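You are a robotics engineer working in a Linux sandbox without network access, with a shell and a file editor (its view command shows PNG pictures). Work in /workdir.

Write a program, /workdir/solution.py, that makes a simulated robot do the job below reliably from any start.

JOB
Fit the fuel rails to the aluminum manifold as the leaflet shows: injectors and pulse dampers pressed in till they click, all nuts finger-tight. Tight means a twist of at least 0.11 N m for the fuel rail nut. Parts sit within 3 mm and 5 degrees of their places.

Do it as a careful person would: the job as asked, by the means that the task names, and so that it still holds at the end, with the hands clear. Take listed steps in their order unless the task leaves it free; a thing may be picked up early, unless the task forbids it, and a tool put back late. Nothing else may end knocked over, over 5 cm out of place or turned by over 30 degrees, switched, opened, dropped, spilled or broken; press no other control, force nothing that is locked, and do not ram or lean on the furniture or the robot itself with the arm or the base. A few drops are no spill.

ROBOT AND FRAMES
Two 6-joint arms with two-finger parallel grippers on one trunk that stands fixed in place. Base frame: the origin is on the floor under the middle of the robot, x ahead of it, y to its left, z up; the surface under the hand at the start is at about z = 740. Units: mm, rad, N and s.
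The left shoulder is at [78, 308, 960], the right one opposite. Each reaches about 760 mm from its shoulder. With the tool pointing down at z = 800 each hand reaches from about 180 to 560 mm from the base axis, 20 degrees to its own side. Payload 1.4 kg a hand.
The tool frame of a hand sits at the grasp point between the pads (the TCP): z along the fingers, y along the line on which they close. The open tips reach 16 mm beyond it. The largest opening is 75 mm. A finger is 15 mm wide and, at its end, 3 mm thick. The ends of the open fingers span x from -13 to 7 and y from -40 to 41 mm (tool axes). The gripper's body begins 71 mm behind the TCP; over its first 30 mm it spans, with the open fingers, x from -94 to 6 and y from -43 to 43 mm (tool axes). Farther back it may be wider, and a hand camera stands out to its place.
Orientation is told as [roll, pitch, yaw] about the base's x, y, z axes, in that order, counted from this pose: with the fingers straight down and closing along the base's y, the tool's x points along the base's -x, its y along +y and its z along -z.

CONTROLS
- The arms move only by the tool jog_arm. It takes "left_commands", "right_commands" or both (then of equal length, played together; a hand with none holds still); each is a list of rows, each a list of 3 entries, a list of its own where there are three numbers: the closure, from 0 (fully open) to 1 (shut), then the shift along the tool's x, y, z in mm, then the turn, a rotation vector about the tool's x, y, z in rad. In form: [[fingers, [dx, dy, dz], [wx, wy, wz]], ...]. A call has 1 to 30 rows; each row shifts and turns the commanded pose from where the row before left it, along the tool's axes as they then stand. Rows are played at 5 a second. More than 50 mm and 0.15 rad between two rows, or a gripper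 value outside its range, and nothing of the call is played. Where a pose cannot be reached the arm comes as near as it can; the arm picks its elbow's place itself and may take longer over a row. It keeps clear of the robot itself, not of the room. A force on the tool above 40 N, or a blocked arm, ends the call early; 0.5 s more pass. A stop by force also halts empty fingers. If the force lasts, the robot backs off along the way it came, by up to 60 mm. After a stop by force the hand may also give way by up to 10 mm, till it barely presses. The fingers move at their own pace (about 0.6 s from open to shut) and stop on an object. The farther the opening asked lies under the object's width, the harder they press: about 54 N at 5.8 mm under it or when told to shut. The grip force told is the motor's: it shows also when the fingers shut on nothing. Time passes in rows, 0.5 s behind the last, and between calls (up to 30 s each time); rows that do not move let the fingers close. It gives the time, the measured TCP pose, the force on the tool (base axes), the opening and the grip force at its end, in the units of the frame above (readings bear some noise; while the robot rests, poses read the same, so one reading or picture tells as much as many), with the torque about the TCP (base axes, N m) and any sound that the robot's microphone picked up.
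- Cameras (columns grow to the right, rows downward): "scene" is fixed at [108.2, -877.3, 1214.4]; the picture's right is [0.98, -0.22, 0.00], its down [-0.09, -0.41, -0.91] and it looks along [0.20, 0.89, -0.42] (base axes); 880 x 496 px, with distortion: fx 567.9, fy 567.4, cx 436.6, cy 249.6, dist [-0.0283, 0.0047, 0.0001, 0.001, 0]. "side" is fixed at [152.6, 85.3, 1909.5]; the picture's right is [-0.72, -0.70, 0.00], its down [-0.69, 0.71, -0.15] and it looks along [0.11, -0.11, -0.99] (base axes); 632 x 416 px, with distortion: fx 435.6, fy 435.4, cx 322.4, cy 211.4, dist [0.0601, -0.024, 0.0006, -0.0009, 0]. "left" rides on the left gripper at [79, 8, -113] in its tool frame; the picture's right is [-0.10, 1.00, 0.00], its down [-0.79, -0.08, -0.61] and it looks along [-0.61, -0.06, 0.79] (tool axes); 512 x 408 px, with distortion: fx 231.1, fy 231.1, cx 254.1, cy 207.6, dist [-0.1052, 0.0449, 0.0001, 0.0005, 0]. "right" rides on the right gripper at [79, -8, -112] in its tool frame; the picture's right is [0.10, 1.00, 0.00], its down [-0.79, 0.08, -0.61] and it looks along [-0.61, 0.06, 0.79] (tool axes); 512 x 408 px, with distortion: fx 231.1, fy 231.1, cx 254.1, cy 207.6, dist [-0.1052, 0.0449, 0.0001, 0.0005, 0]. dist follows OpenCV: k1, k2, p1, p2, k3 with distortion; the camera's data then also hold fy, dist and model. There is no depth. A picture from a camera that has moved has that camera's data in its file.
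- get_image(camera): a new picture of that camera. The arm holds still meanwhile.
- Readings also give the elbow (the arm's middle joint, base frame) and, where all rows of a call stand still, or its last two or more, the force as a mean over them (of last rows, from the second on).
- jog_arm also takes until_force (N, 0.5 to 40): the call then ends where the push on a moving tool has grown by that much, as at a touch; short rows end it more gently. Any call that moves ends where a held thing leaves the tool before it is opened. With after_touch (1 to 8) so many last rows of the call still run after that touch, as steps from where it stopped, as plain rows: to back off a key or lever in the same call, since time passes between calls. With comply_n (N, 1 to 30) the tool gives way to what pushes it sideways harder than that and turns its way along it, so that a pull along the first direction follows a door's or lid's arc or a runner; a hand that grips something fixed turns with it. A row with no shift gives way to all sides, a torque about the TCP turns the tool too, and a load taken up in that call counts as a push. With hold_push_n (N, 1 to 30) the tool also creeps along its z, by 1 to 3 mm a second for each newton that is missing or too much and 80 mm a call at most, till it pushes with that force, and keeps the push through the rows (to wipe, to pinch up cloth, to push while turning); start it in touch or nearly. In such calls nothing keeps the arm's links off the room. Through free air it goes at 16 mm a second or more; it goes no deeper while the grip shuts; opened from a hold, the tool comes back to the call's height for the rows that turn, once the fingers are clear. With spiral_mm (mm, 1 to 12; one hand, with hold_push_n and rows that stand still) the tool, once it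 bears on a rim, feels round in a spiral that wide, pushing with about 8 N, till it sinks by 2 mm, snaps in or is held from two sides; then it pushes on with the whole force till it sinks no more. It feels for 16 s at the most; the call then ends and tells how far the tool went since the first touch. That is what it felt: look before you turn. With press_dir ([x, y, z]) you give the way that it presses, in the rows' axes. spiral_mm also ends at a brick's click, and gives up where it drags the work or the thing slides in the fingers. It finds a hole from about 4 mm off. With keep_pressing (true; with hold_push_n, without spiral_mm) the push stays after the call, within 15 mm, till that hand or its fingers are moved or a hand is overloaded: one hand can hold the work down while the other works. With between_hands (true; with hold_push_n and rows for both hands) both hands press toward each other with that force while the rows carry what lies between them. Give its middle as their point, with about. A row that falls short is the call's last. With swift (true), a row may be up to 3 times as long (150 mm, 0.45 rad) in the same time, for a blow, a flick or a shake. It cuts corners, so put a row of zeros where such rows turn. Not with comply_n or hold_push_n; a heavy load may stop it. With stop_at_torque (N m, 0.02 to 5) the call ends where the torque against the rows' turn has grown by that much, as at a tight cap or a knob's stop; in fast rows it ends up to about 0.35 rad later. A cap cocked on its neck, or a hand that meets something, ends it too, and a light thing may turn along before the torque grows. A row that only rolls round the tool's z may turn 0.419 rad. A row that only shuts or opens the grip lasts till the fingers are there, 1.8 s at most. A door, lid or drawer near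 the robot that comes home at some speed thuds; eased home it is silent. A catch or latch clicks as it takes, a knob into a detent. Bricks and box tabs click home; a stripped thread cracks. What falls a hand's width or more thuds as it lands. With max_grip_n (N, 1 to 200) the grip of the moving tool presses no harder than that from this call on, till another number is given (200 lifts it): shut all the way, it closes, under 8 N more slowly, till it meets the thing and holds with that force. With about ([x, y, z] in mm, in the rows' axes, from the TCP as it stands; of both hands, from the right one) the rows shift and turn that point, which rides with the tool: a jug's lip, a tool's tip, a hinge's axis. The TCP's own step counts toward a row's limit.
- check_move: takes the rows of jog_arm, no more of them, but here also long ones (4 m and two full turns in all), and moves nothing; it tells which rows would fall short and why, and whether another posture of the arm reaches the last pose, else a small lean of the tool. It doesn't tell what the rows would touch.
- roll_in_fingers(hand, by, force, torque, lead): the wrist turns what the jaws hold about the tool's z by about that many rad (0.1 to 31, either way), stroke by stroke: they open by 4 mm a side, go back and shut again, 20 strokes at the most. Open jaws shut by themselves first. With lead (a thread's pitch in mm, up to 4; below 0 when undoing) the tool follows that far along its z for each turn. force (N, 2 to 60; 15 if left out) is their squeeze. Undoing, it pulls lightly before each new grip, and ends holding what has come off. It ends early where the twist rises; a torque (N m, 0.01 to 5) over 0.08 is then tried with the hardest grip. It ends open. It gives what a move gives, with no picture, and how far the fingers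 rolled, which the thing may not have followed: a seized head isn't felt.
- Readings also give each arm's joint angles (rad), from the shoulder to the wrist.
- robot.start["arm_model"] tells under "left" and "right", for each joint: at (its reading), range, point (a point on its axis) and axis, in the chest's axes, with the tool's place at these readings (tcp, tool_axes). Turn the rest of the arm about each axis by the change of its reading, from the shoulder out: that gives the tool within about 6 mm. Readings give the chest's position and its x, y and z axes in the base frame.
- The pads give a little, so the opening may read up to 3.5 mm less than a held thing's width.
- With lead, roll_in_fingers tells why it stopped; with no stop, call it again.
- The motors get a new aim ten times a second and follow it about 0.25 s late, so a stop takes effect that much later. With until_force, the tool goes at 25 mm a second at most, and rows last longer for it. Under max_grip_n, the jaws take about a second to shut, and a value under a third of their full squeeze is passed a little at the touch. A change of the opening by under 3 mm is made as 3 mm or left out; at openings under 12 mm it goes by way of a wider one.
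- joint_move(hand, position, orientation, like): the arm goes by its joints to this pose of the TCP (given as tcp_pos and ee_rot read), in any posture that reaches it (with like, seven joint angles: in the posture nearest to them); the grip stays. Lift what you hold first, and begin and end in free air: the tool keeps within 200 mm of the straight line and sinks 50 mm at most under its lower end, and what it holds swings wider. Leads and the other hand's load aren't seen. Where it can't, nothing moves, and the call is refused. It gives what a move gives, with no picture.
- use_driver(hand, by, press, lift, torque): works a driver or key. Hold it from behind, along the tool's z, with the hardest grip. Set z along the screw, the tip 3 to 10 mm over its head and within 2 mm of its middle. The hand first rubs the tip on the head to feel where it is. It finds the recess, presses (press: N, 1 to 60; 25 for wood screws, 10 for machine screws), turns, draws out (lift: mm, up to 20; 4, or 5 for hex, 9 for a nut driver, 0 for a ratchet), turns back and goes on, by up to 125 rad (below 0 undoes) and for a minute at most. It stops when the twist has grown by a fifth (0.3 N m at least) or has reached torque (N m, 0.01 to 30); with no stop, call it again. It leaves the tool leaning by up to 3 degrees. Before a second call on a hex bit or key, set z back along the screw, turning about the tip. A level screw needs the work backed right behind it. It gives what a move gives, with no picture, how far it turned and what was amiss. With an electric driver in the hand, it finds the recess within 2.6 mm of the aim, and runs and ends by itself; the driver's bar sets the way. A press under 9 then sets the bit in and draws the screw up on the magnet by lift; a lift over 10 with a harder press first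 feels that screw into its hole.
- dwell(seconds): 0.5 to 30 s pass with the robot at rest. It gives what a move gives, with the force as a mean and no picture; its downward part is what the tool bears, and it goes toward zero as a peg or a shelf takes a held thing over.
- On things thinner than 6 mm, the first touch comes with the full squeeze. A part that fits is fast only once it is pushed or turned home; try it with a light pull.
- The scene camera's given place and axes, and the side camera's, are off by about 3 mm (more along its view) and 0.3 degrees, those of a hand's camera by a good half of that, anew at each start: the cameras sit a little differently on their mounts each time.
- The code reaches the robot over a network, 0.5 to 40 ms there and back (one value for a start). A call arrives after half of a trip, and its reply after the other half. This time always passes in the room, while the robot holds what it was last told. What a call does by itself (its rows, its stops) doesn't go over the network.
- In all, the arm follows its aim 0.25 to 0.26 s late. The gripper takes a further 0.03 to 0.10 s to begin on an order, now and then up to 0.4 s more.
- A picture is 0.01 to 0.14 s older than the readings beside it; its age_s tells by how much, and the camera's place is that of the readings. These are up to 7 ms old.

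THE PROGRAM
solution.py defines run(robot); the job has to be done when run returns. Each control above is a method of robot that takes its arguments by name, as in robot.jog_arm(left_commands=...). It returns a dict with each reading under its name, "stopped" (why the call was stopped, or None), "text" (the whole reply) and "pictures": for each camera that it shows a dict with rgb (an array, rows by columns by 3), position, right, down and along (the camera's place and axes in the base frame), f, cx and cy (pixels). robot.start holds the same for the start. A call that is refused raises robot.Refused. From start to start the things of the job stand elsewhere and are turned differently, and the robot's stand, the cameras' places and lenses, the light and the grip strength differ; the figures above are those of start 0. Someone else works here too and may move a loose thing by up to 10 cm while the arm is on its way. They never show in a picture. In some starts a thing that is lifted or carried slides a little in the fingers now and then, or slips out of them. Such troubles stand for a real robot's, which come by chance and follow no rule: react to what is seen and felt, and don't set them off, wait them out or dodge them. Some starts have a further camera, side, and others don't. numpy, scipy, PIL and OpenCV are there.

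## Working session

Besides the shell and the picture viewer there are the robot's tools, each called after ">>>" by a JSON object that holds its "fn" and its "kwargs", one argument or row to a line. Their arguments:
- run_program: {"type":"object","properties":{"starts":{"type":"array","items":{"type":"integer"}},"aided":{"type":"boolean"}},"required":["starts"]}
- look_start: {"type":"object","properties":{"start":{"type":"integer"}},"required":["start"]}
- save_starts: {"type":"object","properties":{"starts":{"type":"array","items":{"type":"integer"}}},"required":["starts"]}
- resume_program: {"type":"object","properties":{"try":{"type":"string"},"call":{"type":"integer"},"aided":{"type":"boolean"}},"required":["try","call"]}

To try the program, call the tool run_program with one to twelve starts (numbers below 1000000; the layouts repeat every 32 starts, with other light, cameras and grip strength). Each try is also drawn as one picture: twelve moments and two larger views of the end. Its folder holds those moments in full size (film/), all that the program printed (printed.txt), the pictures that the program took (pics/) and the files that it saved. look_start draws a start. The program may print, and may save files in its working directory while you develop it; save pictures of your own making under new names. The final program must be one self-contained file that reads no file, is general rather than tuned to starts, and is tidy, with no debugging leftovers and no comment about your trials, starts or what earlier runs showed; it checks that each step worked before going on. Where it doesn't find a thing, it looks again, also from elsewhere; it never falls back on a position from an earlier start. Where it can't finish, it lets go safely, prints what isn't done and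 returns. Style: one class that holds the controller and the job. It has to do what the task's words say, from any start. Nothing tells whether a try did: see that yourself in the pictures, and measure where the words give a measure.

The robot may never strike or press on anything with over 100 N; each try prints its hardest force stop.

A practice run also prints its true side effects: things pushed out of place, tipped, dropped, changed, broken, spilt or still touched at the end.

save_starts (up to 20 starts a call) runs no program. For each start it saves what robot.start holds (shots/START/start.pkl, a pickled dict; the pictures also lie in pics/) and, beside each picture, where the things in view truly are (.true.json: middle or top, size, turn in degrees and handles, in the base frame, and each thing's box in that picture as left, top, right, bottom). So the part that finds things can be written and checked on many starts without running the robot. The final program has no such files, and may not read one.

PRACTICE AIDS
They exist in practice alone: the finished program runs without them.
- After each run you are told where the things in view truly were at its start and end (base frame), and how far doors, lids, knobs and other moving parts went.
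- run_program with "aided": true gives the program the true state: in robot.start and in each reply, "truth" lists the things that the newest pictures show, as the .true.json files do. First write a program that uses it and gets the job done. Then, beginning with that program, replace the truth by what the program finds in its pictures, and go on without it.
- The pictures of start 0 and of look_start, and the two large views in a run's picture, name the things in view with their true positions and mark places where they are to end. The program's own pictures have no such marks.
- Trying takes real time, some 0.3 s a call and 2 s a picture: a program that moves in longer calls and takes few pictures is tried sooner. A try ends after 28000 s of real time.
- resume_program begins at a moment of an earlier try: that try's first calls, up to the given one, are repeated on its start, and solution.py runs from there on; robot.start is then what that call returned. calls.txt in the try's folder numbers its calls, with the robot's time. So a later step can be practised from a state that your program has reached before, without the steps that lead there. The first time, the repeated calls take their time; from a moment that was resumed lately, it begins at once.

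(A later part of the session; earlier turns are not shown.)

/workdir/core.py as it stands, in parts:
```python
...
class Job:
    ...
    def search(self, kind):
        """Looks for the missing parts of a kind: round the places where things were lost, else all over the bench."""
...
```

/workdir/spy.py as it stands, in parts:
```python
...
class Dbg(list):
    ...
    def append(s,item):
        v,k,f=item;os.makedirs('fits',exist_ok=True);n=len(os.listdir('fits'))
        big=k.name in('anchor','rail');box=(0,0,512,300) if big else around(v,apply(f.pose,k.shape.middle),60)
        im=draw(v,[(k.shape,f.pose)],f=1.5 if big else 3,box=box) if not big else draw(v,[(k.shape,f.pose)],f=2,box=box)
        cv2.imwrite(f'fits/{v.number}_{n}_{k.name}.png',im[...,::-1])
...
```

```bash
cd /workdir && cat src/c_vision.py; cat exp.py; cat spy.py; cat lg.sh; cat ed.py
```

```text
# ---------------------------------------------------------------------------
# Seeing: bodies are fitted to pictures by their painted outlines
# ---------------------------------------------------------------------------

TINTS = np.log(np.array(list(PAINTS.values())) + 10.0)
GREY = np.full((3, 3), 1 / 3)
TINT_METRIC = GREY / 0.55 ** 2 + (np.eye(3) - GREY) / 0.13 ** 2


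def view_of(picture):
    """A picture with its camera; the pose's axes are right, down and along."""
    u, _, v = np.linalg.svd(np.array([picture["right"], picture["down"], picture["along"]], float).T)
    return Record(image=cv2.GaussianBlur(picture["rgb"].astype(np.float32), (0, 0), 0.6),
                  pose=pose(u @ v, picture["position"]), dist=np.array(picture.get("dist", np.zeros(5)), float),
                  focal=np.array([picture["f"], picture.get("fy", picture["f"])]),
                  centre=np.array([picture["cx"], picture["cy"]]), size=np.array(picture["rgb"].shape[1::-1]),
                  own=[], likeness={}, wood=TINTS[PAINT["wood"]])


def project(view, points):
    """Pixels of points; those behind or far beside the camera land far outside the picture."""
    local = apply(inverse(view.pose), points)
    x, y = np.moveaxis(local[..., :2] / np.maximum(local[..., 2:], 1e-3), -1, 0)
    r = np.minimum(x * x + y * y, 3.0)
    k1, k2, p1, p2, k3 = view.dist
    gain = 1 + r * (k1 + r * (k2 + r * k3))
    xy = np.where(r < 3.0, x * y, 0)
    warped = np.stack([x * gain + 2 * p1 * xy + p2 * (r + 2 * np.minimum(x * x, 3)),
                       y * gain + 2 * p2 * xy + p1 * (r + 2 * np.minimum(y * y, 3))], -1)
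    return np.clip(warped * view.focal + view.centre, -2e4, 2e4)


def rays_of(view, pixels):
    K = np.array([[view.focal[0], 0, view.centre[0]], [0, view.focal[1], view.centre[1]], [0, 0, 1]])
    flat = cv2.undistortPointsIter(np.asarray(pixels, float).reshape(-1, 1, 2), K, view.dist, None, None,
                                   (cv2.TERM_CRITERIA_COUNT, 12, 0)).reshape(-1, 2)
    return unit(np.c_[flat, np.ones(len(flat))] @ view.pose[:3, :3].T)


def on_level(view, pixels, height):
    """Where the pixels' rays cross a level plane."""
    rays = rays_of(view, pixels)
    return view.pose[:3, 3] + rays * (height - view.pose[2, 3]) / np.minimum(rays[:, 2:], -1e-3)


def inside(view, pixels, border=2.0):
    return ((pixels > border) & (pixels < view.size - 1 - border)).all(-1)


def sample(image, pixels):
    pixels = pixels.astype(np.float32)
    return cv2.remap(image, pixels[..., 0], pixels[..., 1], cv2.INTER_LINEAR, borderMode=cv2.BORDER_REPLICATE)


def in_sight(view):
    """What rides with the camera, as part of a scene."""
    return [(shape, view.pose @ T) for shape, T in view.own]


def shown(view, points, scene):
    """Which of these points the view shows, with nothing of the scene before them."""
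    rays = points - view.pose[:3, 3]
    depth = cast(view.pose[:3, 3], unit(rays), [*scene, *in_sight(view)])[0]
    return inside(view, project(view, points)) & (depth > np.linalg.norm(rays, axis=1) - 1)


def well_placed(cameras, points):
    """For any array of poses of a hand's camera, which points lie near it, well below it and beside its fingers."""
    local = apply_all(np.linalg.inv(cameras), points)
    x, y = np.moveaxis(local[..., :2] / np.maximum(local[..., 2:], 1e-3), -1, 0)
    distance = np.linalg.norm(local, axis=-1)
    steep = cameras[..., None, 2, 3] - points[:, 2] > 0.62 * distance
    return (np.abs(x) < 1.0) & (y > -0.78) & (y < np.clip(np.abs(x) - 0.5, -0.12, 0.4)) & (distance < 380) & steep


def outline(view, shape, T, scene=(), most=700):
    """The visible points of a body where its paint meets another, with the colour step expected there."""
    eye = view.pose[:3, 3]
    facing = np.einsum("nkj,nj->nk", shape.normals, apply(inverse(T), eye) - shape.points) > 0
    rows = np.flatnonzero(facing[:, 0] != facing[:, 1])
    rows = rows[inside(view, project(view, apply(T, shape.points[rows])))]
    rows = rows[np.linspace(0, len(rows) - 1, min(len(rows), 3 * most)).astype(int)]
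    points = apply(T, shape.points[rows])
    distance = np.linalg.norm(points - eye, axis=1)
    across = np.cross(shape.tangents[rows] @ T[:3, :3].T, unit(points - eye))
    front = distance - 6 / np.maximum(np.linalg.norm(across, axis=1), 0.3)
    outward = unit(across)
    outward *= np.sign((outward * (shape.normals[rows].sum(1) @ T[:3, :3].T)).sum(1))[:, None]
    step = outward * (0.9 * distance / view.focal[0])[:, None]
    depth, paint, owner, _ = cast(eye, unit(np.vstack([points - step, points + step]) - eye),
                                  [(shape, T), *scene, *in_sight(view)])
    n = len(rows)
    pixels = project(view, points)
    span = np.linalg.norm(project(view, points + 0.1 * shape.tangents[rows] @ T[:3, :3].T) - pixels, axis=1) * 10
    keep = ((owner[:n] == 0) & (paint[:n] == shape.paints[rows]) & (depth[:n] > front)
            & (depth[n:] > front) & (np.abs(TINTS[paint[n:]] - TINTS[paint[:n]]).max(1) > 0.25))
    keep = np.flatnonzero(keep)
    keep = keep[np.linspace(0, len(keep) - 1, min(len(keep), most)).astype(int)]
    expected = TINTS[paint[n:][keep]] - TINTS[paint[:n][keep]]
    filters = expected @ TINT_METRIC
    filters /= (filters * expected).sum(1, keepdims=True)
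    return Record(rows=rows[keep], points=shape.points[rows[keep]], outward=outward[keep] @ T[:3, :3],
                  filters=filters, weights=np.minimum(shape.lengths[rows] * span / 2.5, 1.0)[keep])


def find_edges(view, edge, T, reach):
    """For each outline point the nearest strong colour step across it: its offset in pixels and its strength."""
    points = apply(T, edge.points)
    pixels = project(view, points)
    normal = unit(project(view, points + 0.1 * edge.outward @ T[:3, :3].T) - pixels)
    pitch = 0.5 if reach <= 6 else 1.0
    along = np.arange(-reach - 1.5, reach + 1.51, pitch)
    profile = sample(view.image, pixels[:, None] + normal[:, None] * along[:, None]) + 10
    level = (profile / profile.mean(1, keepdims=True) * edge.filters[:, None]).sum(2)
    width = int(2 / pitch)
    rise = level[:, width:] - level[:, :-width]
    offsets = (along[width:] + along[:-width]) / 2
    left, mid, right = rise[:, :-2], rise[:, 1:-1], rise[:, 2:]
    merit = np.where((mid >= left) & (mid > right), np.minimum(mid, 0.7), 0)
    merit = merit * np.exp(-0.5 * (offsets[1:-1] / (0.75 * reach)) ** 2)
    rows, best = np.arange(len(merit)), merit.argmax(1)
    a, b, c = left[rows, best], mid[rows, best], right[rows, best]
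    offset = offsets[1:-1][best] + pitch * np.clip((c - a) / np.maximum(2 * (2 * b - a - c), 1e-6), -0.5, 0.5)
    strength = np.clip((b - 0.1) / 0.25, 0, 1) * (merit[rows, best] > 0)
    return Record(normal=normal, target=pixels + normal * offset[:, None], offset=offset, strength=strength)


def slopes(view, points, normal, centre):
    """How far the points move along their normals, in pixels, as the body is nudged about centre."""
    pixels = project(view, points)
    by_shift = np.stack([((project(view, points + 0.05 * e) - pixels) * normal).sum(1) for e in (X, Y, Z)], 1) * 20
    return np.c_[by_shift, np.cross(points - centre, by_shift)]


def stiffness(sigma_shift, sigma_turn, axes=np.eye(3)):
    """The information matrix of a pose known to these spreads along and about the given axes."""
    A = np.kron(np.eye(2), axes)
    return A @ np.diag(1 / np.r_[np.ones(3) * sigma_shift, np.ones(3) * sigma_turn] ** 2) @ A.T


def pivoted(prior, lever):
    """The same knowledge of a pose, given about a point that lies at lever from the pose's origin."""
    carry = np.block([[np.eye(3), np.cross(lever, np.eye(3))], [np.zeros((3, 3)), np.eye(3)]])
    return carry.T @ prior @ carry


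def fit(views, shape, T, prior, scene=(), reaches=(8, 5, 3, 2), mean=None, most=500):
    """Moves a body from T till its outline lies on the pictures' edges; prior ties it to mean.

    The score is the share of the visible outline that is found within about a pixel.
    """
    mean = T if mean is None else mean
    seen = np.zeros((6, 6))
    for reach in reaches:
        edges = [(view, outline(view, shape, T, scene, most)) for view in views]
        edges = [(view, edge, find_edges(view, edge, T, reach)) for view, edge in edges if len(edge.points) > 3]
        if not edges:
            return Record(pose=T, score=0.0, count=0.0, seen=seen, scores=[])
        for scale in (reach / 2, reach / 3, reach / 4):
            seen, pull, shares = np.zeros((6, 6)), np.zeros(6), []
            for view, edge, found in edges:
                points = apply(T, edge.points)
                miss = ((found.target - project(view, points)) * found.normal).sum(1)
                J = slopes(view, points, found.normal, T[:3, 3])
                weight = edge.weights * found.strength / (1 + (miss / scale) ** 2) ** 2 / (2 * scale) ** 2
                seen += J.T @ (J * weight[:, None])
                pull += J.T @ (weight * miss)
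                shares.append((edge.weights @ (found.strength * np.exp(-0.5 * (miss / 0.9) ** 2)), edge.weights.sum()))
            T = nudged(T, np.linalg.solve(seen + prior, pull - prior @ difference(T, mean)))
    matched, count = np.sum(shares, axis=0)
    return Record(pose=T, score=matched / count, count=count, seen=seen, scores=[m / c for m, c in shares])

from spy import *
LIMIT=2400
def run(robot):
    j=Job(Spy(robot));core.JOB[0]=j;core.DEBUG=Dbg();core.HOOK[0]=checkpoint
    try: j.run()
    except Exception: traceback.print_exc()
    log('END',round(time.time()-core.T0),'s real')
from dev import *
import core,os,traceback,re
cv2.setNumThreads(1)
STD=re.compile(r'^(clock|left_|right_|chest|left joints allow|right joints allow)|joints allow a turn')
END=[time.time()+900]
class Spy:
    def __init__(s,robot,calls=0): s.robot=robot;s.start=robot.start;s.Refused=robot.Refused;s.calls=calls;s.truth=robot.start.get('truth')
    def __getattr__(s,name):
        def f(**k):
            s.calls+=1
            if time.time()>END[0]: raise KeyboardInterrupt
            try: r=getattr(s.robot,name)(**k)
            except s.Refused as e: core.log('REFUSED',name,e);raise
            if r.get('truth'): s.truth=r['truth']
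            t=' / '.join(l for l in r['text'].split('\n') if l.strip() and not STD.search(l))
            if name!='get_image' and t: core.log(name,r['stopped'],'>>',t[:420])
            return r
        return f
class P(pickle.Pickler):
    def persistent_id(s,o): return s.ids.get(id(o))
def consts(j): return {**{'kind'+n:k for n,k in j.kinds.items()},'RACK':RACK,'TRAY':TRAY}
def checkpoint(j,tag=''):
    with open(f'state{j.robot.calls}.pkl','wb') as f:
        p=P(f);p.ids={id(o):n for n,o in consts(j).items()};p.dump({k:v for k,v in vars(j).items() if k not in('robot','kinds','reply')})
    core.log('CHECKPOINT',j.robot.calls,tag)
def restore(robot,run,call,cls=None):
    j=(cls or Job).__new__(cls or Job);j.kinds=part_kinds();u=pickle.Unpickler(open(f'/workdir/runs/{run}/state{call}.pkl','rb'));u.persistent_load=consts(j).get
    vars(j).update(u.load());j.reply={'clock':0};core.JOB[0]=j
    if robot is not None: j.robot=Spy(robot,call);j.reply=robot.start
    return j
def start_no(): return int(re.findall(r'start(\d+)',os.getcwd())[-1])
class Dbg(list):
    "saves each fit as a small picture instead of keeping it"
    def append(s,item):
        v,k,f=item;os.makedirs('fits',exist_ok=True);n=len(os.listdir('fits'))
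        big=k.name in('anchor','rail');box=(0,0,512,300) if big else around(v,apply(f.pose,k.shape.middle),60)
        im=draw(v,[(k.shape,f.pose)],f=1.5 if big else 3,box=box) if not big else draw(v,[(k.shape,f.pose)],f=2,box=box)
        cv2.imwrite(f'fits/{v.number}_{n}_{k.name}.png',im[...,::-1])
def truth(j,name,cam='scene'):
    j.robot.get_image(camera=cam)
    return [t for t in j.robot.truth if name in t['name']]
#!/bin/sh
# lg.sh RUN : short account of each start
for d in runs/$1_start*; do echo "== $d $(grep -c DONE $d/out.txt) done; $(tail -1 $d/out.txt | cut -c1-80)"; grep -E "MISHAP|Not done|Error|WATCHDOG|REFUSED|thud|crack" $d/out.txt | cut -c1-${2:-130} | head -${3:-14}; done
def sub(f,a,b):
    f='/workdir/src/'+f if '/' not in f else f
    s=open(f).read();assert s.count(a)==1,(s.count(a),a);open(f,'w').write(s.replace(a,b))
def between(f,a,b,new):
    "replace from the start of a up to (not including) b"
    f='/workdir/src/'+f if '/' not in f else f
    s=open(f).read();assert s.count(a)==1,(s.count(a),a);i=s.index(a);j=s.index(b,i+len(a)) if b else len(s);open(f,'w').write(s[:i]+new+s[j:])
```

```bash
cd /workdir && grep -n "CHECKPOINT" runs/032_start27/out.txt; awk '/CHECKPOINT 591/{f=1} f' runs/032_start27/out.txt | grep -v "settle\|drift" | cut -c1-170 | head -110
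```

```text
89: 234 #100 CHECKPOINT 100 bearings
325: 917 #479 CHECKPOINT 479 injector
387:1095 #591 CHECKPOINT 591 spacer
428:1191 #646 CHECKPOINT 646 rail
1095 #591 CHECKPOINT 591 spacer
1095 #591 PLAN rail [4.   3.83] r@[246 260] t1 l40 w16.5 | r@seat[515  -8] t0 l40 w16.5
1100 #593    confirm rail 0.25 [-0.9  -0.9  -0.39]
1103 #595 gone spacer [194.4  244.35 740.01]
1103 #595 MISHAP fetch the part isn't where it was
1103 #595 PLAN rail [4.   7.03] r@[ 257 -111] t1 l29 w16.4 | r@seat[515  -8] t0 l29 w16.4
1110 #597    confirm rail 0.86 [ 1.71 -0.64  0.23]
1114 #600    shut 17.3 16.4 [-0.36 -0.21 -0.82]
1115 #602    grasp 0 0.78 173 [ 0.   -0.12 -0.01] [-0.14 -0.74 -0.33]
1115 #602 PLAN 1.6 r@seat[515  -8] t0 l28 w17.3
1128 #605    anchor 0.7 401 [ 0.68  0.    0.03 -0.02 -0.24 -0.17]
1128 #605    grasp 0 0.65 189 [ 0.06 -0.04  0.12] [-0.07 -0.4   0.14]
1134 #610    feel 0 0 [-1.09 -0.72 -2.13] [3.  2.1 7.1]
1140 #615    feel 1.6 0 [ 0.28  0.02 -9.21] [-0.9 -0.8  0.3]
1141 #616    down [ 0.8   0.06  1.04 -1.07  0.29 -0.21] [ 3.  -0.4  2.9]
1143 #617    press 8.0 [-1.66 -2.63 -6.32 -2.51 -0.21  0.47] [-1.9 -0.2  5.6]
1144 #618    press 16.0 [ -2.07  -3.54 -10.33  -3.59  -0.15   0.65] [ 1.   1.3 14.9]
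1146 #620    anchor 0.67 386 [ 0.34 -0.65 -0.07 -0.05 -0.06 -0.13]
1146 #620    grasp 0 0.78 166 [-0.12  0.08  0.99] [ 0.57 -5.13  0.37]
1146 #620    cups [ 0.31  0.48 -1.59] [0.86 0.41 3.24]
1148 #622 DONE rail
1148 #622 PLAN rail [6.88] l@[247 260] t1 l21 w16.5 | l@seat[383  -8] t0 l21 w16.5
1157 #625    confirm rail 0.67 [ 0.13  0.71 -0.26]
1162 #629    shut 17.2 16.5 [-0.59 -0.34 -1.22]
1163 #631    grasp 0 0.65 144 [-0.64 -0.14  0.6 ] [ 0.81 -0.48 -0.37]
1163 #631 PLAN 1.5 l@seat[383  -8] t0 l20 w17.2
1176 #634    anchor 0.79 422 [ 0.72 -0.94  0.07 -0.19 -0.22 -0.18]
1176 #634    grasp 0 0.76 156 [-0.47 -0.19  0.93] [-1.5   1.15 -0.09]
1183 #639    feel 0 0 [-1.62 -0.02 -8.36] [-0.2  2.1  1.1]
1184 #640    down [-1.02 -1.01  2.16 -0.1   0.93 -0.43] [-0.3  1.8  3.2]
1185 #641    press 8.0 [-1.37 -0.94 -1.44 -0.28  0.5  -0.05] [ 2.4 -1.2  6.2]
1186 #642    press 16.0 [-2.24 -1.2  -2.91 -0.41  0.83  0.04] [ 0.8  0.5 14. ]
1188 #644    anchor 0.78 453 [ 0.63  0.32 -0.56  0.01 -0.14 -0.12]
1188 #644    grasp 0 0.76 134 [ 0.05  0.04 -0.35] [-1.09  0.38 -0.3 ]
1188 #644    cups [-0.49 -0.89  0.36] [-1.64 -0.87  2.57]
1191 #646 DONE rail
1191 #646 CHECKPOINT 646 rail
1191 #646 PLAN nut [ 5.13  5.23 12.27  5.12] r@[ 482 -218] t0 l45 w14.2 | r@seat[539 -53] t0 l45 w14.2
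1191 #647 jog_arm None >> right hand out of reach, approached as far as the arm can: row 8 (row 8: the arm would meet the other arm; short by 3.0 mm and 0.052 rad)
1198 #648 MISHAP fetch out of reach
1198 #648 PLAN nut [ 5.13  5.23 12.27  8.12] r@[ 380 -270] t0 l45 w14.2 | r@seat[539 -53] t0 l45 w14.2
1198 #649 jog_arm None >> left hand out of reach, approached as far as the arm can: row 1 (row 1: the arm would meet the other arm; short by 12.0 mm and 0.052 rad)
1205 #650 MISHAP fetch out of reach
1205 #650 PLAN nut [ 8.14  5.23 12.27  8.12] r@[ 593 -397] t0 l45 w14.2 | r@seat[539 -53] t0 l45 w14.2
1205 #651 jog_arm None >> right hand out of reach, approached as far as the arm can: row 1 (row 1: the arm would meet the other arm; short by 6.0 mm and 0.087 rad)
1210 #652 MISHAP fetch out of reach
1210 #652 PLAN nut [ 8.14  8.27 12.27  8.12] r@[ 482 -218] t0 l45 w14.2 | r@seat[539 -53] t0 l45 w14.2
1210 #653 jog_arm None >> left hand out of reach, approached as far as the arm can: row 1 (row 1: the arm would meet the other arm; short by 19.0 mm and 0.087 rad)
1216 #654 MISHAP fetch out of reach
1216 #654 PLAN nut [ 8.14  8.27 12.27 11.19] r@[ 380 -270] t0 l45 w14.2 | r@seat[539 -53] t0 l45 w14.2
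1216 #655 jog_arm None >> right hand out of reach, approached as far as the arm can: row 1 (row 1: the arm would meet the other arm; short by 16.0 mm and 0.105 rad)
1222 #656 MISHAP fetch out of reach
1222 #656 PLAN nut [11.19  8.27 12.27 11.19] r@[ 593 -397] t0 l33 w14.2 | r@seat[539 -53] t0 l33 w14.2
1230 #658    confirm nut 0.66 [-0.55 -0.29  0.26]
1236 #663    shut 13.4 14.2 [-0.93  0.81 -0.86]
1237 #665    grasp 0 0.61 40 [0.3  0.04 0.36] [-0.02  0.79 -0.05]
1237 #665 PLAN 1.5 r@seat[539 -53] t0 l32 w13.4
1248 #668    anchor 0.81 290 [0.31 0.04 0.18 0.01 0.12 0.  ]
1248 #668    grasp 7 0.5 40 [-0.13 -0.02  0.33] [-0.06  0.84  0.07]
1253 #672    on stud [-1.28  2.19  0.35] [-3.1 -1.6  2.3]
1259 #677    on stud [-1.49 -0.12  0.33] [ 0.2 -0.4  1. ]
1261 #679 STROKES right [450. 120. -30.]
1265 #681    anchor 0.66 440 [ 1.22  0.2   0.59 -0.    0.11  0.08]
1265 #681    nut 0.49 0.98 9.0
1276 #686    stroke 0 8.0 [  2.69  -3.31 -25.02] [14.8 14.8] 0.12
1291 #691    stroke 1 7.6 [-0.54 -1.03 -2.79] [13.9 13.9] 0.08
1304 #695    stroke 2 7.2 [-0.73 -0.73 -1.47] [13.9 13.9] 0.04
1318 #699    stroke 3 6.8 [-0.24 -0.64 -1.09] [13.9 13.8] 0.09
1324 #702    anchor 0.65 452 [ 1.27 -0.67  0.52 -0.08  0.07  0.05]
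1324 #702    nut 0.41 0.93 7.3
1332 #704    stroke 4 7.3 [-0.7  -1.17  0.73] [13.8 12.2] 0.07
1346 #708    stroke 5 6.9 [-0.28 -0.57 -1.5 ] [12.1 12.1] 0.07
1360 #713    stroke 6 6.5 [-0.49 -1.26 -1.31] [12.2 12.2] 0.08
1374 #717    stroke 7 6.1 [-0.19 -0.96 -0.33] [12.2 12.2] 0.08
1380 #720    anchor 0.67 451 [ 1.1  -0.73  0.73 -0.08  0.1   0.08]
1380 #720    nut 0.43 0.96 3.6
1389 #724    stroke 8 3.6 [-0.69  0.68 -3.09] [15. 15.] 0.11
1402 #728    stroke 9 3.2 [-0.19 -0.47 -0.06] [12.2 12.2] 0.09
1416 #732    stroke 10 2.8 [ 0.1  -0.51  0.19] [12.2 12.2] 0.09
1429 #736    stroke 11 2.4 [-0.5  -0.2   0.59] [12.2 12.2] 0.08
1434 #739    anchor 0.66 445 [ 1.49 -0.6   0.44 -0.1   0.03 -0.  ]
1434 #739    nut 0.43 0.95 1.9
1442 #741    stroke 12 1.9 [-0.72 -0.16 -0.66] [12.2 12.2] 0.12
1455 #745    stroke 13 1.5 [ 0.38 -0.03  0.18] [12.2 12.2] 0.1
1474 #754    stroke 14 1.1 [ 0.08  0.05 -0.53] [12.2 12.2 12.2 12.2 12.2 12.2 12.2] 0.09
1492 #763    stroke 15 0.7 [ 0.45  1.41 -0.43] [12.2 12.2 12.2 12.2 12.2 12.2 12.2] 0.13
1498 #766    anchor 0.66 441 [ 1.01 -0.82  0.66 -0.02  0.16  0.07]
1498 #766    nut 0.41 0.91 1.0
1511 #773    stroke 16 1.0 [ 0.12 -0.4   0.82] [14.6 14.6 14.6 14.6 14.6 14.6 14.6] 0.09
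1528 #782    stroke 17 0.6 [0.12 0.07 0.26] [12.2 12.2 12.2 12.2 12.2 12.2 12.2] 0.08
1543 #789    stroke 18 0.2 [-0.78 -0.84 -0.78] [12.2 12.2 12.2 12.6 13.8] 0.21
1552 #793    stroke 19 -0.2 [ 0.92  0.28 -1.1 ] [12.6 13.8] 0.21
1555 #796    anchor 0.73 374 [ 0.97 -1.15  0.94 -0.1   0.1   0.02]
1555 #796    nut 0.59 0.92 -0.3
1555 #796 DONE nut
1555 #796 PLAN nut [11.25 12.27 11.19] r@[ 482 -218] t0 l45 w14.2 | r@seat[539  37] t0 l45 w14.2
1562 #798    confirm nut 0.6 [-0.65  0.94 -0.24]
1567 #802    shut 12.1 14.2 [-1.09  0.48  0.95]
1568 #804    grasp 7 0.45 36 [ 0.58 -0.05  0.42] [-0.06 -0.06  0.12]
1568 #804 PLAN 1.5 r@seat[539  37] t0 l45 w12.1
1572 #806    anchor 0.72 169 [-1.28  0.06  0.46 -0.11 -0.04  0.19]
1572 #806    grasp 7 0.48 38 [ 0.02 -0.13 -0.16] [0.   0.14 0.04]
1578 #811    on stud [ 0.32 -3.17 -1.29] [-3.4 -2.1  2.1]
1585 #817    on stud [-1.09 -1.03 -0.96] [-1.   0.1  2.3]
1587 #819 STROKES left [390. 120. -36.]
1597 #822    anchor 0.77 163 [ 0.28 -0.25 -0.04 -0.04  0.18  0.2 ]
1597 #822    nut 0.52 0.96 8.0
1608 #827    stroke 0 8.0 [  4.59   0.5  -25.33] [12.1 12.1] 0.06
1624 #832    stroke 1 7.6 [-0.48 -0.09 -3.42] [12.2 12.2] 0.08
1640 #838    stroke 2 7.2 [-1.61  0.05 -2.34] [14.6 14.8] 0.11
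```

```bash
cd /workdir && for s in 0 3 5 13 27; do echo "== $s"; grep -A3 "confirm" runs/032_start$s/out.txt | grep -E "confirm|shut|MISHAP" | awk '{printf "%s", substr($0,6,62); if ($0 ~ /shut|MISHAP/) printf "\n"; else printf " ||";}' | sed 's/  */ /g' | awk '{ if ($4<0.5) print }' | cut -c1-150; done
```

```text
== 0
#145 confirm injector 0.48 [ 1.46 -1.54 -0.03] ||#148 shut 28.8 28.9 [ 0.61 0.29 -1.07]
#164 confirm injector 0.46 [-1.27 -0.79 -0.22] ||#167 shut 29.1 29.8 [-0.71 0.08 -0.43]
#181 confirm injector 0.47 [ 0.59 -2.25 0.14] ||#185 shut 28.5 28.9 [0.55 0.99 0.75]
#201 confirm injector 0.01 [-2.04 -3.93 -0.06] ||#201 MISHAP fetch the part isn't where it was
#204 confirm injector 0.49 [-0.49 -1.48 -0.16] ||#209 shut 28.5 29.8 [ 1.93 2.6 -3.48]
#219 confirm injector 0.43 [ 2.14 -0.87 -0.05] ||#223 shut 28.8 29.8 [ 0.05 1.17 -0.42]
#272 confirm injector 0.48 [-4.26 0.4 0.25] ||#277 shut 29.1 29.8 [ 2.07 -0.58 -0.58]
#346 confirm injector 0.44 [ 1.61 -4.36 -0.42] ||#350 shut 29.1 29.8 [-0.02 0.62 -0.02]
#523 confirm spacer 0.49 [ 1.23 -3.2 1.1 ] ||#528 shut 14.6 15.2 [-0.01 0.57 -0.75]
#624 confirm spacer 0.41 [-1.3 1.01 0.06] ||#628 shut 14.9 15.2 [-0.54 0.42 -0.36]
== 3
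#100 confirm injector 0.0 [0. 0. 0.] ||#102 MISHAP fetch the part isn't where it was
#105 confirm injector 0.44 [0.04 0.27 0.27] ||#108 shut 29.0 29.8 [ 0.38 -0. -0.31]
#123 confirm injector 0.46 [-1.18 0.02 0.2 ] ||#126 shut 29.0 28.9 [ 0.21 -0.09 -1.05]
#144 confirm injector 0.46 [-0.31 0.04 0.17] ||#147 shut 29.2 29.8 [-0.26 -0.24 0.17]
#203 confirm injector 0.45 [-2.16 2.18 0.02] ||#206 shut 28.8 28.9 [-0.25 -0.72 -1.81]
#222 confirm injector 0.13 [-1.66 1.01 -0.15] ||#222 MISHAP fetch the part isn't where it was
#224 confirm injector 0.18 [-0.47 -0.81 -0.06] ||#224 MISHAP fetch the part isn't where it was
#226 confirm injector 0.19 [-0.42 -0.95 0.03] ||#226 MISHAP fetch the part isn't where it was
#228 confirm injector 0.19 [1.07 0.11 0.1 ] ||#228 MISHAP fetch the part isn't where it was
#243 confirm injector 0.49 [-1.86 0.78 0.55] ||#246 shut 29.0 29.8 [-0.13 0.29 -0.15]
#283 confirm injector 0.35 [0.9 0.07 0.3 ] ||#283 MISHAP fetch the part isn't where it was
#285 confirm injector 0.35 [ 1. -1.86 0.61] ||#285 MISHAP fetch the part isn't where it was
#287 confirm injector 0.43 [-1.94 1.05 0.24] ||#292 shut 15.8 16.4 [ 0.17 0.5 -0.54]
#352 confirm injector 0.2 [ 2.02 -0.24 -0. ] ||#352 MISHAP fetch the part isn't where it was
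#354 confirm injector 0.19 [ 1.5 -0.72 -0.02] ||#354 MISHAP fetch the part isn't where it was
#356 confirm injector 0.18 [-0.88 0.58 0.08] ||#356 MISHAP fetch the part isn't where it was
#358 confirm injector 0.19 [-0.22 -0.47 0.03] ||#358 MISHAP fetch the part isn't where it was
#387 confirm injector 0.39 [1.19 0.13 0.32] ||#387 MISHAP fetch the part isn't where it was
#391 confirm injector 0.17 [0.98 2.69 0.33] ||#391 MISHAP fetch the part isn't where it was
== 5
#150 confirm injector 0.0 [0. 0. 0.] ||#152 MISHAP fetch the part isn't where it was
#154 confirm injector 0.43 [-1.78 1. -0.49] ||#158 shut 29.1 29.8 [-0.95 0.56 -0.32]
#173 confirm injector 0.46 [1.78 1.71 0.26] ||#176 shut 28.9 28.9 [-0.63 -0.54 -0.88]
#208 confirm injector 0.43 [-3.64 1.19 -0.73] ||#212 shut 29.1 29.8 [-0.3 -0.79 0.28]
#227 confirm injector 0.46 [1.87 2.36 0.52] ||#231 shut 28.6 28.9 [0.08 0.9 0.08]
#264 confirm injector 0.46 [-1.63 0.2 -0.41] ||#269 shut 29.1 29.8 [ 0.96 -1.04 -0.2 ]
#294 confirm injector 0.45 [-1.29 2.74 0.41] ||#299 shut 28.7 28.9 [ 1.06 -0.28 0.5 ]
#318 confirm injector 0.4 [ 1.36 -1.42 -0.33] ||#318 MISHAP fetch the part isn't where it was
#320 confirm injector 0.41 [-1.25 -0.03 -0.45] ||#325 shut 29.1 29.8 [-1.14 -0.15 -0.76]
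#371 confirm injector 0.39 [0.64 0.35 0.17] ||#371 MISHAP fetch the part isn't where it was
#374 confirm injector 0.37 [0.53 0.64 0.19] ||#374 MISHAP fetch the part isn't where it was
#376 confirm injector 0.16 [2.71 0.6 0.15] ||#378 MISHAP fetch the part isn't where it was
#382 confirm injector 0.44 [-1.3 -0.74 0.33] ||#387 shut 16.0 16.3 [-0.3 0.67 -0.59]
== 13
#123 confirm injector 0.37 [-1.9 4.2 -0.07] ||#123 MISHAP fetch the part isn't where it was
#166 confirm injector 0.25 [ 1.42 -2.21 -0.08] ||#166 MISHAP fetch the part isn't where it was
#168 confirm injector 0.13 [-1.28 0.33 0.26] ||#168 MISHAP fetch the part isn't where it was
#189 confirm injector 0.38 [-0.61 3.35 0.06] ||#189 MISHAP fetch the part isn't where it was
#218 confirm injector 0.38 [-0.5 -0.04 0.54] ||#218 MISHAP fetch the part isn't where it was
#221 confirm injector 0.06 [-0.73 0.47 0.01] ||#221 MISHAP fetch the part isn't where it was
#280 confirm injector 0.45 [-1.51 -0.16 0.53] ||#284 shut 29.3 29.8 [ 0.23 -0.5 -0.4 ]
#297 confirm injector 0.11 [ 0.27 1.22 -0.03] ||#297 MISHAP fetch the part isn't where it was
#336 confirm injector 0.46 [0.33 1.2 0.72] ||#339 shut 28.9 29.8 [-0.74 0.18 0.2 ]
#354 confirm injector 0.27 [-0.49 -0.9 0.23] ||#354 MISHAP fetch the part isn't where it was
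#419 confirm injector 0.48 [-3.18 -0.68 -0.66] ||#422 shut 17.5 18.5 [-0.14 0.26 -0.35]
#506 confirm injector 0.49 [-1.45 3.16 0.33] ||#511 shut 28.5 28.9 [-1.39 1.76 1.35]
#545 confirm spacer 0.3 [0.87 2.43 0.28] ||#545 MISHAP fetch the part isn't where it was
#549 confirm spacer 0.47 [ 2.02 -2.15 0.48] ||#554 shut 14.1 15.2 [1.69 0.47 1.19]
#650 confirm spacer 0.29 [-0.28 -1.3 0.23] ||#654 MISHAP fetch the part isn't where it was
#742 confirm spacer 0.0 [-0.43 0.2 0. ] ||#744 MISHAP fetch the part isn't where it was
#783 confirm spacer 0.22 [ 2.28 -1.58 -0.17] ||#785 MISHAP fetch the part isn't where it was
#787 confirm spacer 0.0 [2.48 0.82 0.14] ||#789 MISHAP fetch the part isn't where it was
#817 confirm spacer 0.0 [ 0.75 -0.38 0.01] ||#821 MISHAP fetch the part isn't where it was
#841 confirm spacer 0.0 [-1.35 0.4 -0.02] ||#843 MISHAP fetch the part isn't where it was
#968 confirm spacer 0.0 [-0. 0. 0.] ||#970 MISHAP fetch the part isn't where it was
#1021 confirm spacer 0.0 [0.75 0.36 0.14] ||#1023 MISHAP fetch the part isn't where it was
#1058 confirm spacer 0.29 [ 4.44 -0.08 0.54] ||#1058 MISHAP fetch the part isn't where it was
#1061 confirm spacer 0.3 [-0.34 0.34 0.03] ||#1065 MISHAP fetch the part isn't where it was
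== 27
#102 confirm injector 0.41 [ 0.26 -1.15 0.16] ||#106 shut 28.7 28.9 [ 0.63 -0.55 0.34]
#124 confirm injector 0.49 [-0.27 0.86 -0.26] ||#129 shut 29.1 29.8 [-0.24 -0.65 0.21]
#145 confirm injector 0.4 [ 0.77 -1.42 -0.34] ||#148 shut 28.7 28.9 [-0.47 -0.29 -1.27]
#164 confirm injector 0.32 [0.45 0.64 0.02] ||#164 MISHAP fetch the part isn't where it was
#180 confirm injector 0.47 [-3.31 1.42 -0.3 ] ||#183 shut 29.1 29.8 [ 0.12 -0.08 -1.26]
#238 confirm injector 0.39 [ 0.41 0.27 -0.19] ||#238 MISHAP fetch the part isn't where it was
#278 confirm injector 0.43 [ 0.86 -0.8 0.29] ||#282 shut 29.1 29.8 [ 0.3 -0.1 0.02]
#297 confirm injector 0.49 [-0.64 0.22 0.21] ||#300 shut 28.9 28.9 [-0.49 -0.38 -2.93]
#318 confirm injector 0.45 [0.31 1.01 0.14] ||#323 shut 17.5 18.5 [0.23 0.23 0.26]
#411 confirm injector 0.17 [ 1.41 0.44 -0.4 ] ||#413 MISHAP fetch the part isn't where it was
#416 confirm injector 0.14 [ 1.02 0.69 -0.14] ||#418 MISHAP fetch the part isn't where it was
#420 confirm injector 0.2 [ 1.37 1.52 -0.37] ||#423 MISHAP fetch the part isn't where it was
#437 confirm injector 0.0 [0. 0. 0.] ||#439 MISHAP fetch the part isn't where it was
#441 confirm injector 0.39 [ 0.35 -1.77 -0.04] ||#441 MISHAP fetch the part isn't where it was
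#443 confirm injector 0.42 [-0.37 0.45 0.2 ] ||#447 shut 29.1 29.8 [-0.09 0.18 0.49]
#593 confirm rail 0.25 [-0.9 -0.9 -0.39] ||#595 MISHAP fetch the part isn't where it was
```

```bash
cd /workdir && tail -25 runs/032_start5/out.txt | grep -v "settle" | cut -c1-170; echo; tail -32 runs/032_start13/out.txt | grep -v "settle" | cut -c1-150
```

```text
1287 #733 PLAN 49.5 l@seat[508 103] t0 l22 w17.2
1287 #734 jog_arm None >> left hand out of reach, approached as far as the arm can: row 1 (row 1: the arm would meet the other arm; short by 21.0 mm and 0.035 rad)
1288 #735 MISHAP deliver out of reach
1288 #735 PLAN 52.5 l@seat[508 103] t0 l22 w17.2
1288 #736 jog_arm None >> left hand out of reach, approached as far as the arm can: row 1 (row 1: the arm would meet the other arm; short by 21.0 mm and 0.035 rad)
1290 #737 MISHAP deliver out of reach
1290 #737 PLAN 55.5 l@seat[508 103] t0 l22 w17.2
1290 #738 jog_arm None >> left hand out of reach, approached as far as the arm can: row 1 (row 1: the arm would meet the other arm; short by 22.0 mm and 0.035 rad)
1292 #739 MISHAP deliver out of reach
1292 #739 PLAN 58.5 l@seat[508 103] t0 l22 w17.2
1292 #740 jog_arm None >> left hand out of reach, approached as far as the arm can: row 1 (row 1: the arm would meet the other arm; short by 21.0 mm and 0.035 rad)
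1294 #741 MISHAP deliver out of reach
1294 #741 PLAN 61.5 l@seat[508 103] t0 l22 w17.2
1294 #742 jog_arm None >> left hand out of reach, approached as far as the arm can: row 1 (row 1: the arm would meet the other arm; short by 21.0 mm and 0.035 rad)
1295 #743 MISHAP deliver out of reach
1295 #743 PLAN 64.5 l@seat[508 103] t0 l22 w17.2
1295 #744 jog_arm None >> left hand out of reach, approached as far as the arm can: row 1 (row 1: the arm would meet the other arm; short by 21.0 mm and 0.035 rad)
1297 #745 MISHAP deliver out of reach
1297 #745 PLAN 67.5 l@seat[508 103] t0 l22 w17.2
1297 #746 jog_arm None >> left hand out of reach, approached as far as the arm can: row 1 (row 1: the arm would meet the other arm; short by 22.0 mm and 0.035 rad)
1299 #747 MISHAP deliver out of reach
1299 #747 MISHAP assemble out of reach
Not done (out of reach): 2 x rail, 4 x nut, 2 x damper
1326 #758 END 1393 s real

2279 #1045 sweep left 24 6 6
2282 #1047 sweep left 18 4 2
2287 #1049 sweep left 16 3 1
2291 #1051 sweep left 15 2 3
2294 #1053 sweep left 12 3 4
2302 #1056 sweep right 483 110 129
2302 #1056 MISHAP fetch no part is within reach
2302 #1056 PLAN spacer [3.58] r@[ 423 -249] t0 l40 w15.2 | r@seat[315  88] t0 l40 w15.2
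2313 #1058    confirm spacer 0.29 [ 4.44 -0.08  0.54]
2313 #1058 MISHAP fetch the part isn't where it was
2313 #1058 PLAN spacer [8.26] l@[ 447 -271] t90 l50 w15.2 | l@seat[315  88] t0 l40 w15.2
2333 #1061    confirm spacer 0.3 [-0.34  0.34  0.03]
2345 #1065 MISHAP fetch the part isn't where it was
2378 #1067 sweep left 553 111 133
2380 #1069 sweep left 420 104 115
2383 #1071 sweep left 305 69 78
2387 #1073 sweep left 227 48 38
2390 #1075 sweep left 189 56 58
2394 #1077 sweep left 131 42 52
2399 #1079 sweep left 79 16 23
2403 #1081 sweep left 56 17 14
2408 #1083 sweep left 42 11 15
2412 #1085 sweep left 27 10 4
2415 #1087 sweep left 23 7 2
2415 #1087 gone spacer [150.72 103.   747.57]
2420 #1089 sweep left 21 7 8
2424 #1091 sweep left 13 4 3
2432 #1094 sweep right 481 112 128
2432 #1094 MISHAP fetch no part is within reach
2432 #1094 MISHAP assemble no part is within reach
Not done (no part is within reach): 1 x spacer, 2 x rail, 4 x nut, 2 x damper
2435 #1095 END 2169 s real
```

```bash
cd /workdir && awk '/CHECKPOINT 506/{f=1} f' runs/032_start3/out.txt | grep -v "settle\|drift" | cut -c1-130 | head -64
```

```text
1032 #506 CHECKPOINT 506 spacer
1032 #506 PLAN rail [4.05 3.84] l@[222 357] t0 l16 w16.5 | l@seat[471   2] t0 l16 w16.5
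1035 #508    confirm rail 0.63 [-0.06  0.27 -0.77]
1039 #511    shut 17.3 16.5 [-0.53 -0.11 -0.72]
1040 #513    grasp 0 0.57 141 [-0.4  -0.16  0.32] [ 0.3  -0.47 -0.1 ]
1040 #513 PLAN 1.5 l@seat[471   2] t0 l16 w17.3
1054 #517    anchor 0.7 346 [ 0.41  0.55  1.12  0.13 -0.2   0.04]
1054 #517    grasp 0 0.69 150 [0.   0.11 0.56] [ 0.1  -1.13 -0.35]
1059 #521    feel 0 0 [-0.08  0.17 -9.41] [-6.5  4.6 -1.7]
1060 #522    down [-0.48  0.21 -0.95  0.99  0.89 -0.18] [ 1.  -2.   2.5]
1061 #523    press 8.0 [-0.5  -1.02 -0.96 -0.2   0.11 -0.08] [ 1.2 -1.9  7.7]
1063 #524    press 16.0 [-1.16 -0.07 -2.99 -0.08  0.28  0.06] [ 0.2 -0.4 15.1]
1064 #526    anchor 0.69 317 [ 0.9   0.33  1.46  0.18 -0.31 -0.03]
1064 #526    grasp 0 0.68 148 [-0.07 -0.04  0.53] [ 1.17 -1.53 -0.1 ]
1064 #526    cups [ 0.79  1.41 -5.88] [-0.32  1.23  1.41]
1064 #526 MISHAP deliver the rail doesn't sit on the injectors
1066 #527 PLAN 4.5 l@seat[471   2] t0 l15 w17.5
1067 #529    anchor 0.7 344 [ 0.82  1.03  1.53  0.08 -0.28  0.13]
1067 #529    grasp 0 0.72 161 [-0.03  0.08 -0.09] [ 1.04  0.97 -0.1 ]
1074 #534    feel 0 0 [-0.37 -0.97 -4.51] [1.1 0.1 1.6]
1081 #540    feel 1.6 0 [ 2.01 -3.2  -0.51] [ 3.4 -3.2  4.9]
1088 #546    feel -1.6 0 [-1.4  -0.85 -3.26] [ 1.3 -0.8  1.3]
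1096 #552    feel 0 1.4 [ 6.78 -1.99 -1.89] [-0.1 -0.6  3.8]
1103 #558    feel 0 -1.4 [-0.23 -0.17 -2.91] [-1.7  1.4  1.5]
1111 #564    feel 3 0 [ 0.73 -4.24 -2.5 ] [ 0.4 -0.1  4.4]
1118 #570    feel -3 0 [ 0.01  1.31 -2.43] [-3.   2.7  0.8]
1119 #571 MISHAP deliver the part doesn't go in
1120 #572 PLAN 7.5 l@seat[471   2] t0 l14 w17.5
1121 #574    anchor 0.71 348 [-0.01  0.52  1.51  0.06 -0.21  0.05]
1121 #574    grasp 0 0.71 138 [-0.16  0.08  0.89] [ 1.71 -1.53  0.13]
1128 #579    feel 0 0 [ 0.61 -2.39 -0.64] [-3.5  0.5  3.8]
1135 #585    feel 1.6 0 [ 0.64 -2.96 -0.93] [-4.2  2.9  2.3]
1142 #591    feel -1.6 0 [ 0.3   0.82 -4.51] [-3.4  1.9  2.1]
1150 #597    feel 0 1.4 [ 3.22 -0.93 -0.55] [-0.9  0.5  3.7]
1157 #603    feel 0 -1.4 [-0.14 -0.2  -7.54] [-2.8  3.6  0.8]
1158 #604    down [-0.64 -0.81  4.56 -0.08 -0.31 -0.3 ] [-0.9  0.3  1.2]
1160 #605    press 8.0 [ 0.91  0.96 -5.82  0.07  0.15  0.09] [ 1.5 -0.3  2.4]
1161 #606    press 16.0 [ 0.21  1.51 -7.14  0.19  0.32  0.08] [ 0.   0.7 10.5]
1163 #608    anchor 0.67 348 [ 0.7  -0.15  1.89  0.04 -0.24  0.04]
1163 #608    grasp 0 0.67 129 [ 0.65 -0.21  0.24] [-0.04 -0.12 -0.05]
1163 #608    cups [-0.75 -0.46 -0.98] [ 0.05 -0.47 -0.81]
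1165 #610 DONE rail
1165 #610 PLAN rail [3.77] r@[ 242 -122] t1 l1 w16.5 | r@seat[339   2] t0 l0 w16.5
1172 #612    confirm rail 0.66 [ 0.24 -0.27  0.04]
1177 #616    shut 17.3 16.5 [-0.65  0.61  0.27]
1178 #618    grasp 0 0.62 139 [-0.11 -0.45  0.03] [-1.88 -2.13  0.16]
1178 #618 PLAN 1.5 r@seat[339   2] t0 l3 w17.3
1187 #621    anchor 0.83 354 [-0.49 -0.24 -0.05 -0.02  0.1  -0.09]
1187 #621    grasp 0 0.62 135 [-0.56  0.38  1.97] [-0.82  0.18 -0.01]
1193 #626    feel 0 0 [ 1.28 -2.85 -3.61] [-2.9 -3.2  1.8]
1200 #632    feel 1.6 0 [ 0.1  -1.33 -2.63] [-2.1 -2.8  2. ]
1206 #638    feel -1.6 0 [ 0.55 -1.36 -3.15] [0.7 1.7 2. ]
1211 #643    feel 0 1.4 [ 0.36 -1.39 -7.17] [ 0.7 -0.6  1.7]
1212 #644    down [ 1.44 -2.12  3.25  0.1  -0.7  -0.13] [1.3 1.2 3.2]
1214 #645    press 8.0 [-0.67 -0.15 -1.2  -0.12  0.11  0.04] [-0.3 -0.6  3.3]
1215 #646    press 16.0 [-0.83 -0.2  -2.61 -0.23  0.17  0.1 ] [ 0.8  0.8 13.7]
1216 #648    anchor 0.76 386 [-0.35 -1.33 -0.21 -0.12  0.16 -0.04]
1216 #648    grasp 0 0.66 130 [-0.6   0.1   1.47] [ 0.53 -1.75  0.01]
1216 #648    cups [ 0.61 -2.99 -0.26] [ 1.   -2.89  5.23]
1216 #648 MISHAP deliver the rail doesn't sit on the injectors
1218 #649 PLAN 4.5 r@seat[339   2] t0 l4 w17.3
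1219 #651    anchor 0.83 353 [-0.42  0.19  0.34  0.1   0.13 -0.03]
1219 #651    grasp 0 0.59 138 [-0.29  0.04  0.36] [ 0.46 -0.15 -0.04]
1224 #655    feel 0 0 [ 0.62 -2.01 -9.36] [-0.7  0.1  4.2]
```

```bash
cd /workdir && cat > pk.py <<'E'
import re,sys,glob
for d in sorted(glob.glob(f'runs/{sys.argv[1]}_start*')):
    kind='';out={};n=0
    for l in open(d+'/out.txt'):
        m=re.search(r'PLAN (injector|spacer|rail|nut|damper)',l)
        if m: kind=m[1]
        if ' feel ' in l or 'on stud' in l: n+=1
        if n and ('  down' in l or 'STROKES' in l or 'MISHAP' in l): out.setdefault(kind,[]).append(str(n)+('!' if 'MISHAP' in l else ''));n=0
    print(d[5:],{k:' '.join(v) for k,v in out.items()})
E
python3 pk.py 032; awk '/CHECKPOINT .* injector/{f=1} f' runs/032_start5/out.txt | grep -v "settle\|drift\|anchor\|grasp\|confirm\|shut" | cut -c1-130 | head -40
```

```text
032_start0 {'injector': '1 1 1 1 1 1 1 1 4 1 4', 'spacer': '7 3 1 2 1 7! 3 2 1', 'rail': '1 7! 7! 7! 7! 7! 7! 7! 7! 7! 7!'}
032_start13 {'injector': '1 1 1 1 1 1 1 1 1 1 1 1 1', 'spacer': '1 4 5 3'}
032_start27 {'injector': '1 1 1 7! 1 1 1 1 5 4 1 1', 'spacer': '5 1 3 1', 'rail': '2 1', 'nut': '2 2'}
032_start3 {'injector': '1 1 1 1 1 1 1 1 1 2 1 1', 'spacer': '1 1 1 1', 'rail': '1 7! 5 4 1 7! 7! 7! 7! 7! 7! 7!'}
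032_start5 {'injector': '1 1 1 1 1 1 3 1 1 1 1 1', 'spacer': '1 1 1 1 5 3 3 7! 2 1 1'}
 857 #445 CHECKPOINT 445 injector
 857 #445 PLAN spacer [3.58 3.58 3.58 3.92] r@[ 578 -157] t0 l40 w15.2 | r@seat[537  54] t0 l40 w15.2
 866 #452 PLAN 1.5 r@seat[537  54] t0 l40 w14.6
 876 #459    feel 0 0 [-1.16 -0.45 -6.99] [-0.3 -1.5  3. ]
 879 #460    down [-0.73  0.53  0.25 -0.65  0.58  0.05] [ 0.6 -0.6  3. ]
 881 #462 DONE spacer
 881 #462 PLAN spacer [3.66 4.07 4.2 ] l@[425 -88] t0 l24 w15.2 | l@seat[536 144] t0 l24 w15.2
 897 #470 PLAN 1.5 l@seat[536 144] t0 l22 w13.9
 907 #476    feel 0 0 [ 0.65  0.29 -7.67] [ 1.9 -0.8  2.4]
 910 #477    down [ 0.45  0.31 18.97 -0.13 -0.46  0.2 ] [ 1.1  1.  11.5]
 911 #478    press 8.0 [-0.22  1.24  0.09  0.12  0.1   0.14] [-1.   0.8  5. ]
 912 #479 MISHAP deliver the spacer doesn't go down
 914 #480 PLAN 1.5 l@seat[536 144] t0 l20 w13.9
 926 #487    feel 0 0 [-2.27  0.11 -9.7 ] [-2.6  0.2  0.8]
 929 #488    down [-1.77 -1.18 26.05  0.12 -0.16 -0.39] [-3.7  1.   9.9]
 930 #489    press 8.0 [-0.05  1.82  0.78 -0.07  0.05  0.11] [-2.4 -0.1  5.2]
 931 #490 MISHAP deliver the spacer doesn't go down
 933 #491 PLAN 2.1 l@seat[536 144] t0 l19 w13.9
 942 #497    feel 0 0 [-1.55  1.58 -9.03] [-1.  -0.4  0.8]
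 945 #498    down [-1.98  0.37 21.26 -0.24 -0.25 -0.23] [ 0.9  0.6 13.3]
 946 #499    press 8.0 [ 0.23  1.76  0.16 -0.02  0.05  0.15] [ 0.5 -0.5  6.6]
 948 #500 MISHAP deliver the spacer doesn't go down
 949 #501 PLAN 2.4 l@seat[536 144] t0 l15 w13.9
 962 #508    feel 0 0 [ 2.31 -2.96  1.32] [ 3.4 -1.6  9.2]
 969 #514    feel 1.6 0 [ 0.46 -2.33  1.08] [-8.5  2.9  4.5]
 977 #520    feel -1.6 0 [ 1.14 -1.56  1.29] [ 2.6 -1.4  8. ]
 985 #526    feel 0 1.4 [ 2.66 -1.25  1.1 ] [-0.2 -0.7  7.9]
 991 #531    feel 0 -1.4 [-1.11  0.78 -9.44] [ 5.8 -0.5  1.3]
 993 #532    down [-0.61  1.38 20.36  0.   -0.87  0.2 ] [ 3.   1.  13.5]
 995 #533    press 8.0 [-0.47 -0.13 -0.04  0.04  0.14 -0.03] [-0.6 -0.7  6.7]
 996 #534 MISHAP deliver the spacer doesn't go down
 998 #535 PLAN 2.6 l@seat[536 144] t0 l15 w13.9
1012 #542    feel 0 0 [ 1.73 -2.18  0.76] [-3.   0.   6.1]
1020 #548    feel 1.6 0 [ 0.5  -1.15  0.17] [-8.1  3.   3.9]
1026 #553    feel -1.6 0 [ -2.84  -1.74 -12.14] [-0.8  0.3 -2.4]
1029 #554    down [-2.09 -3.06 27.55 -0.67 -1.14 -0.17] [ 1.7 -1.3 15.5]
1030 #555    press 8.0 [-0.74 -0.79  0.83  0.07  0.06 -0.15] [-2.  -0.7  6.9]
1032 #556 MISHAP deliver the spacer doesn't go down
1033 #557 PLAN 3.8 l@seat[536 144] t0 l13 w13.9
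1046 #564    feel 0 0 [ 2.4  -1.85  0.39] [-5.   1.4  5.4]
```

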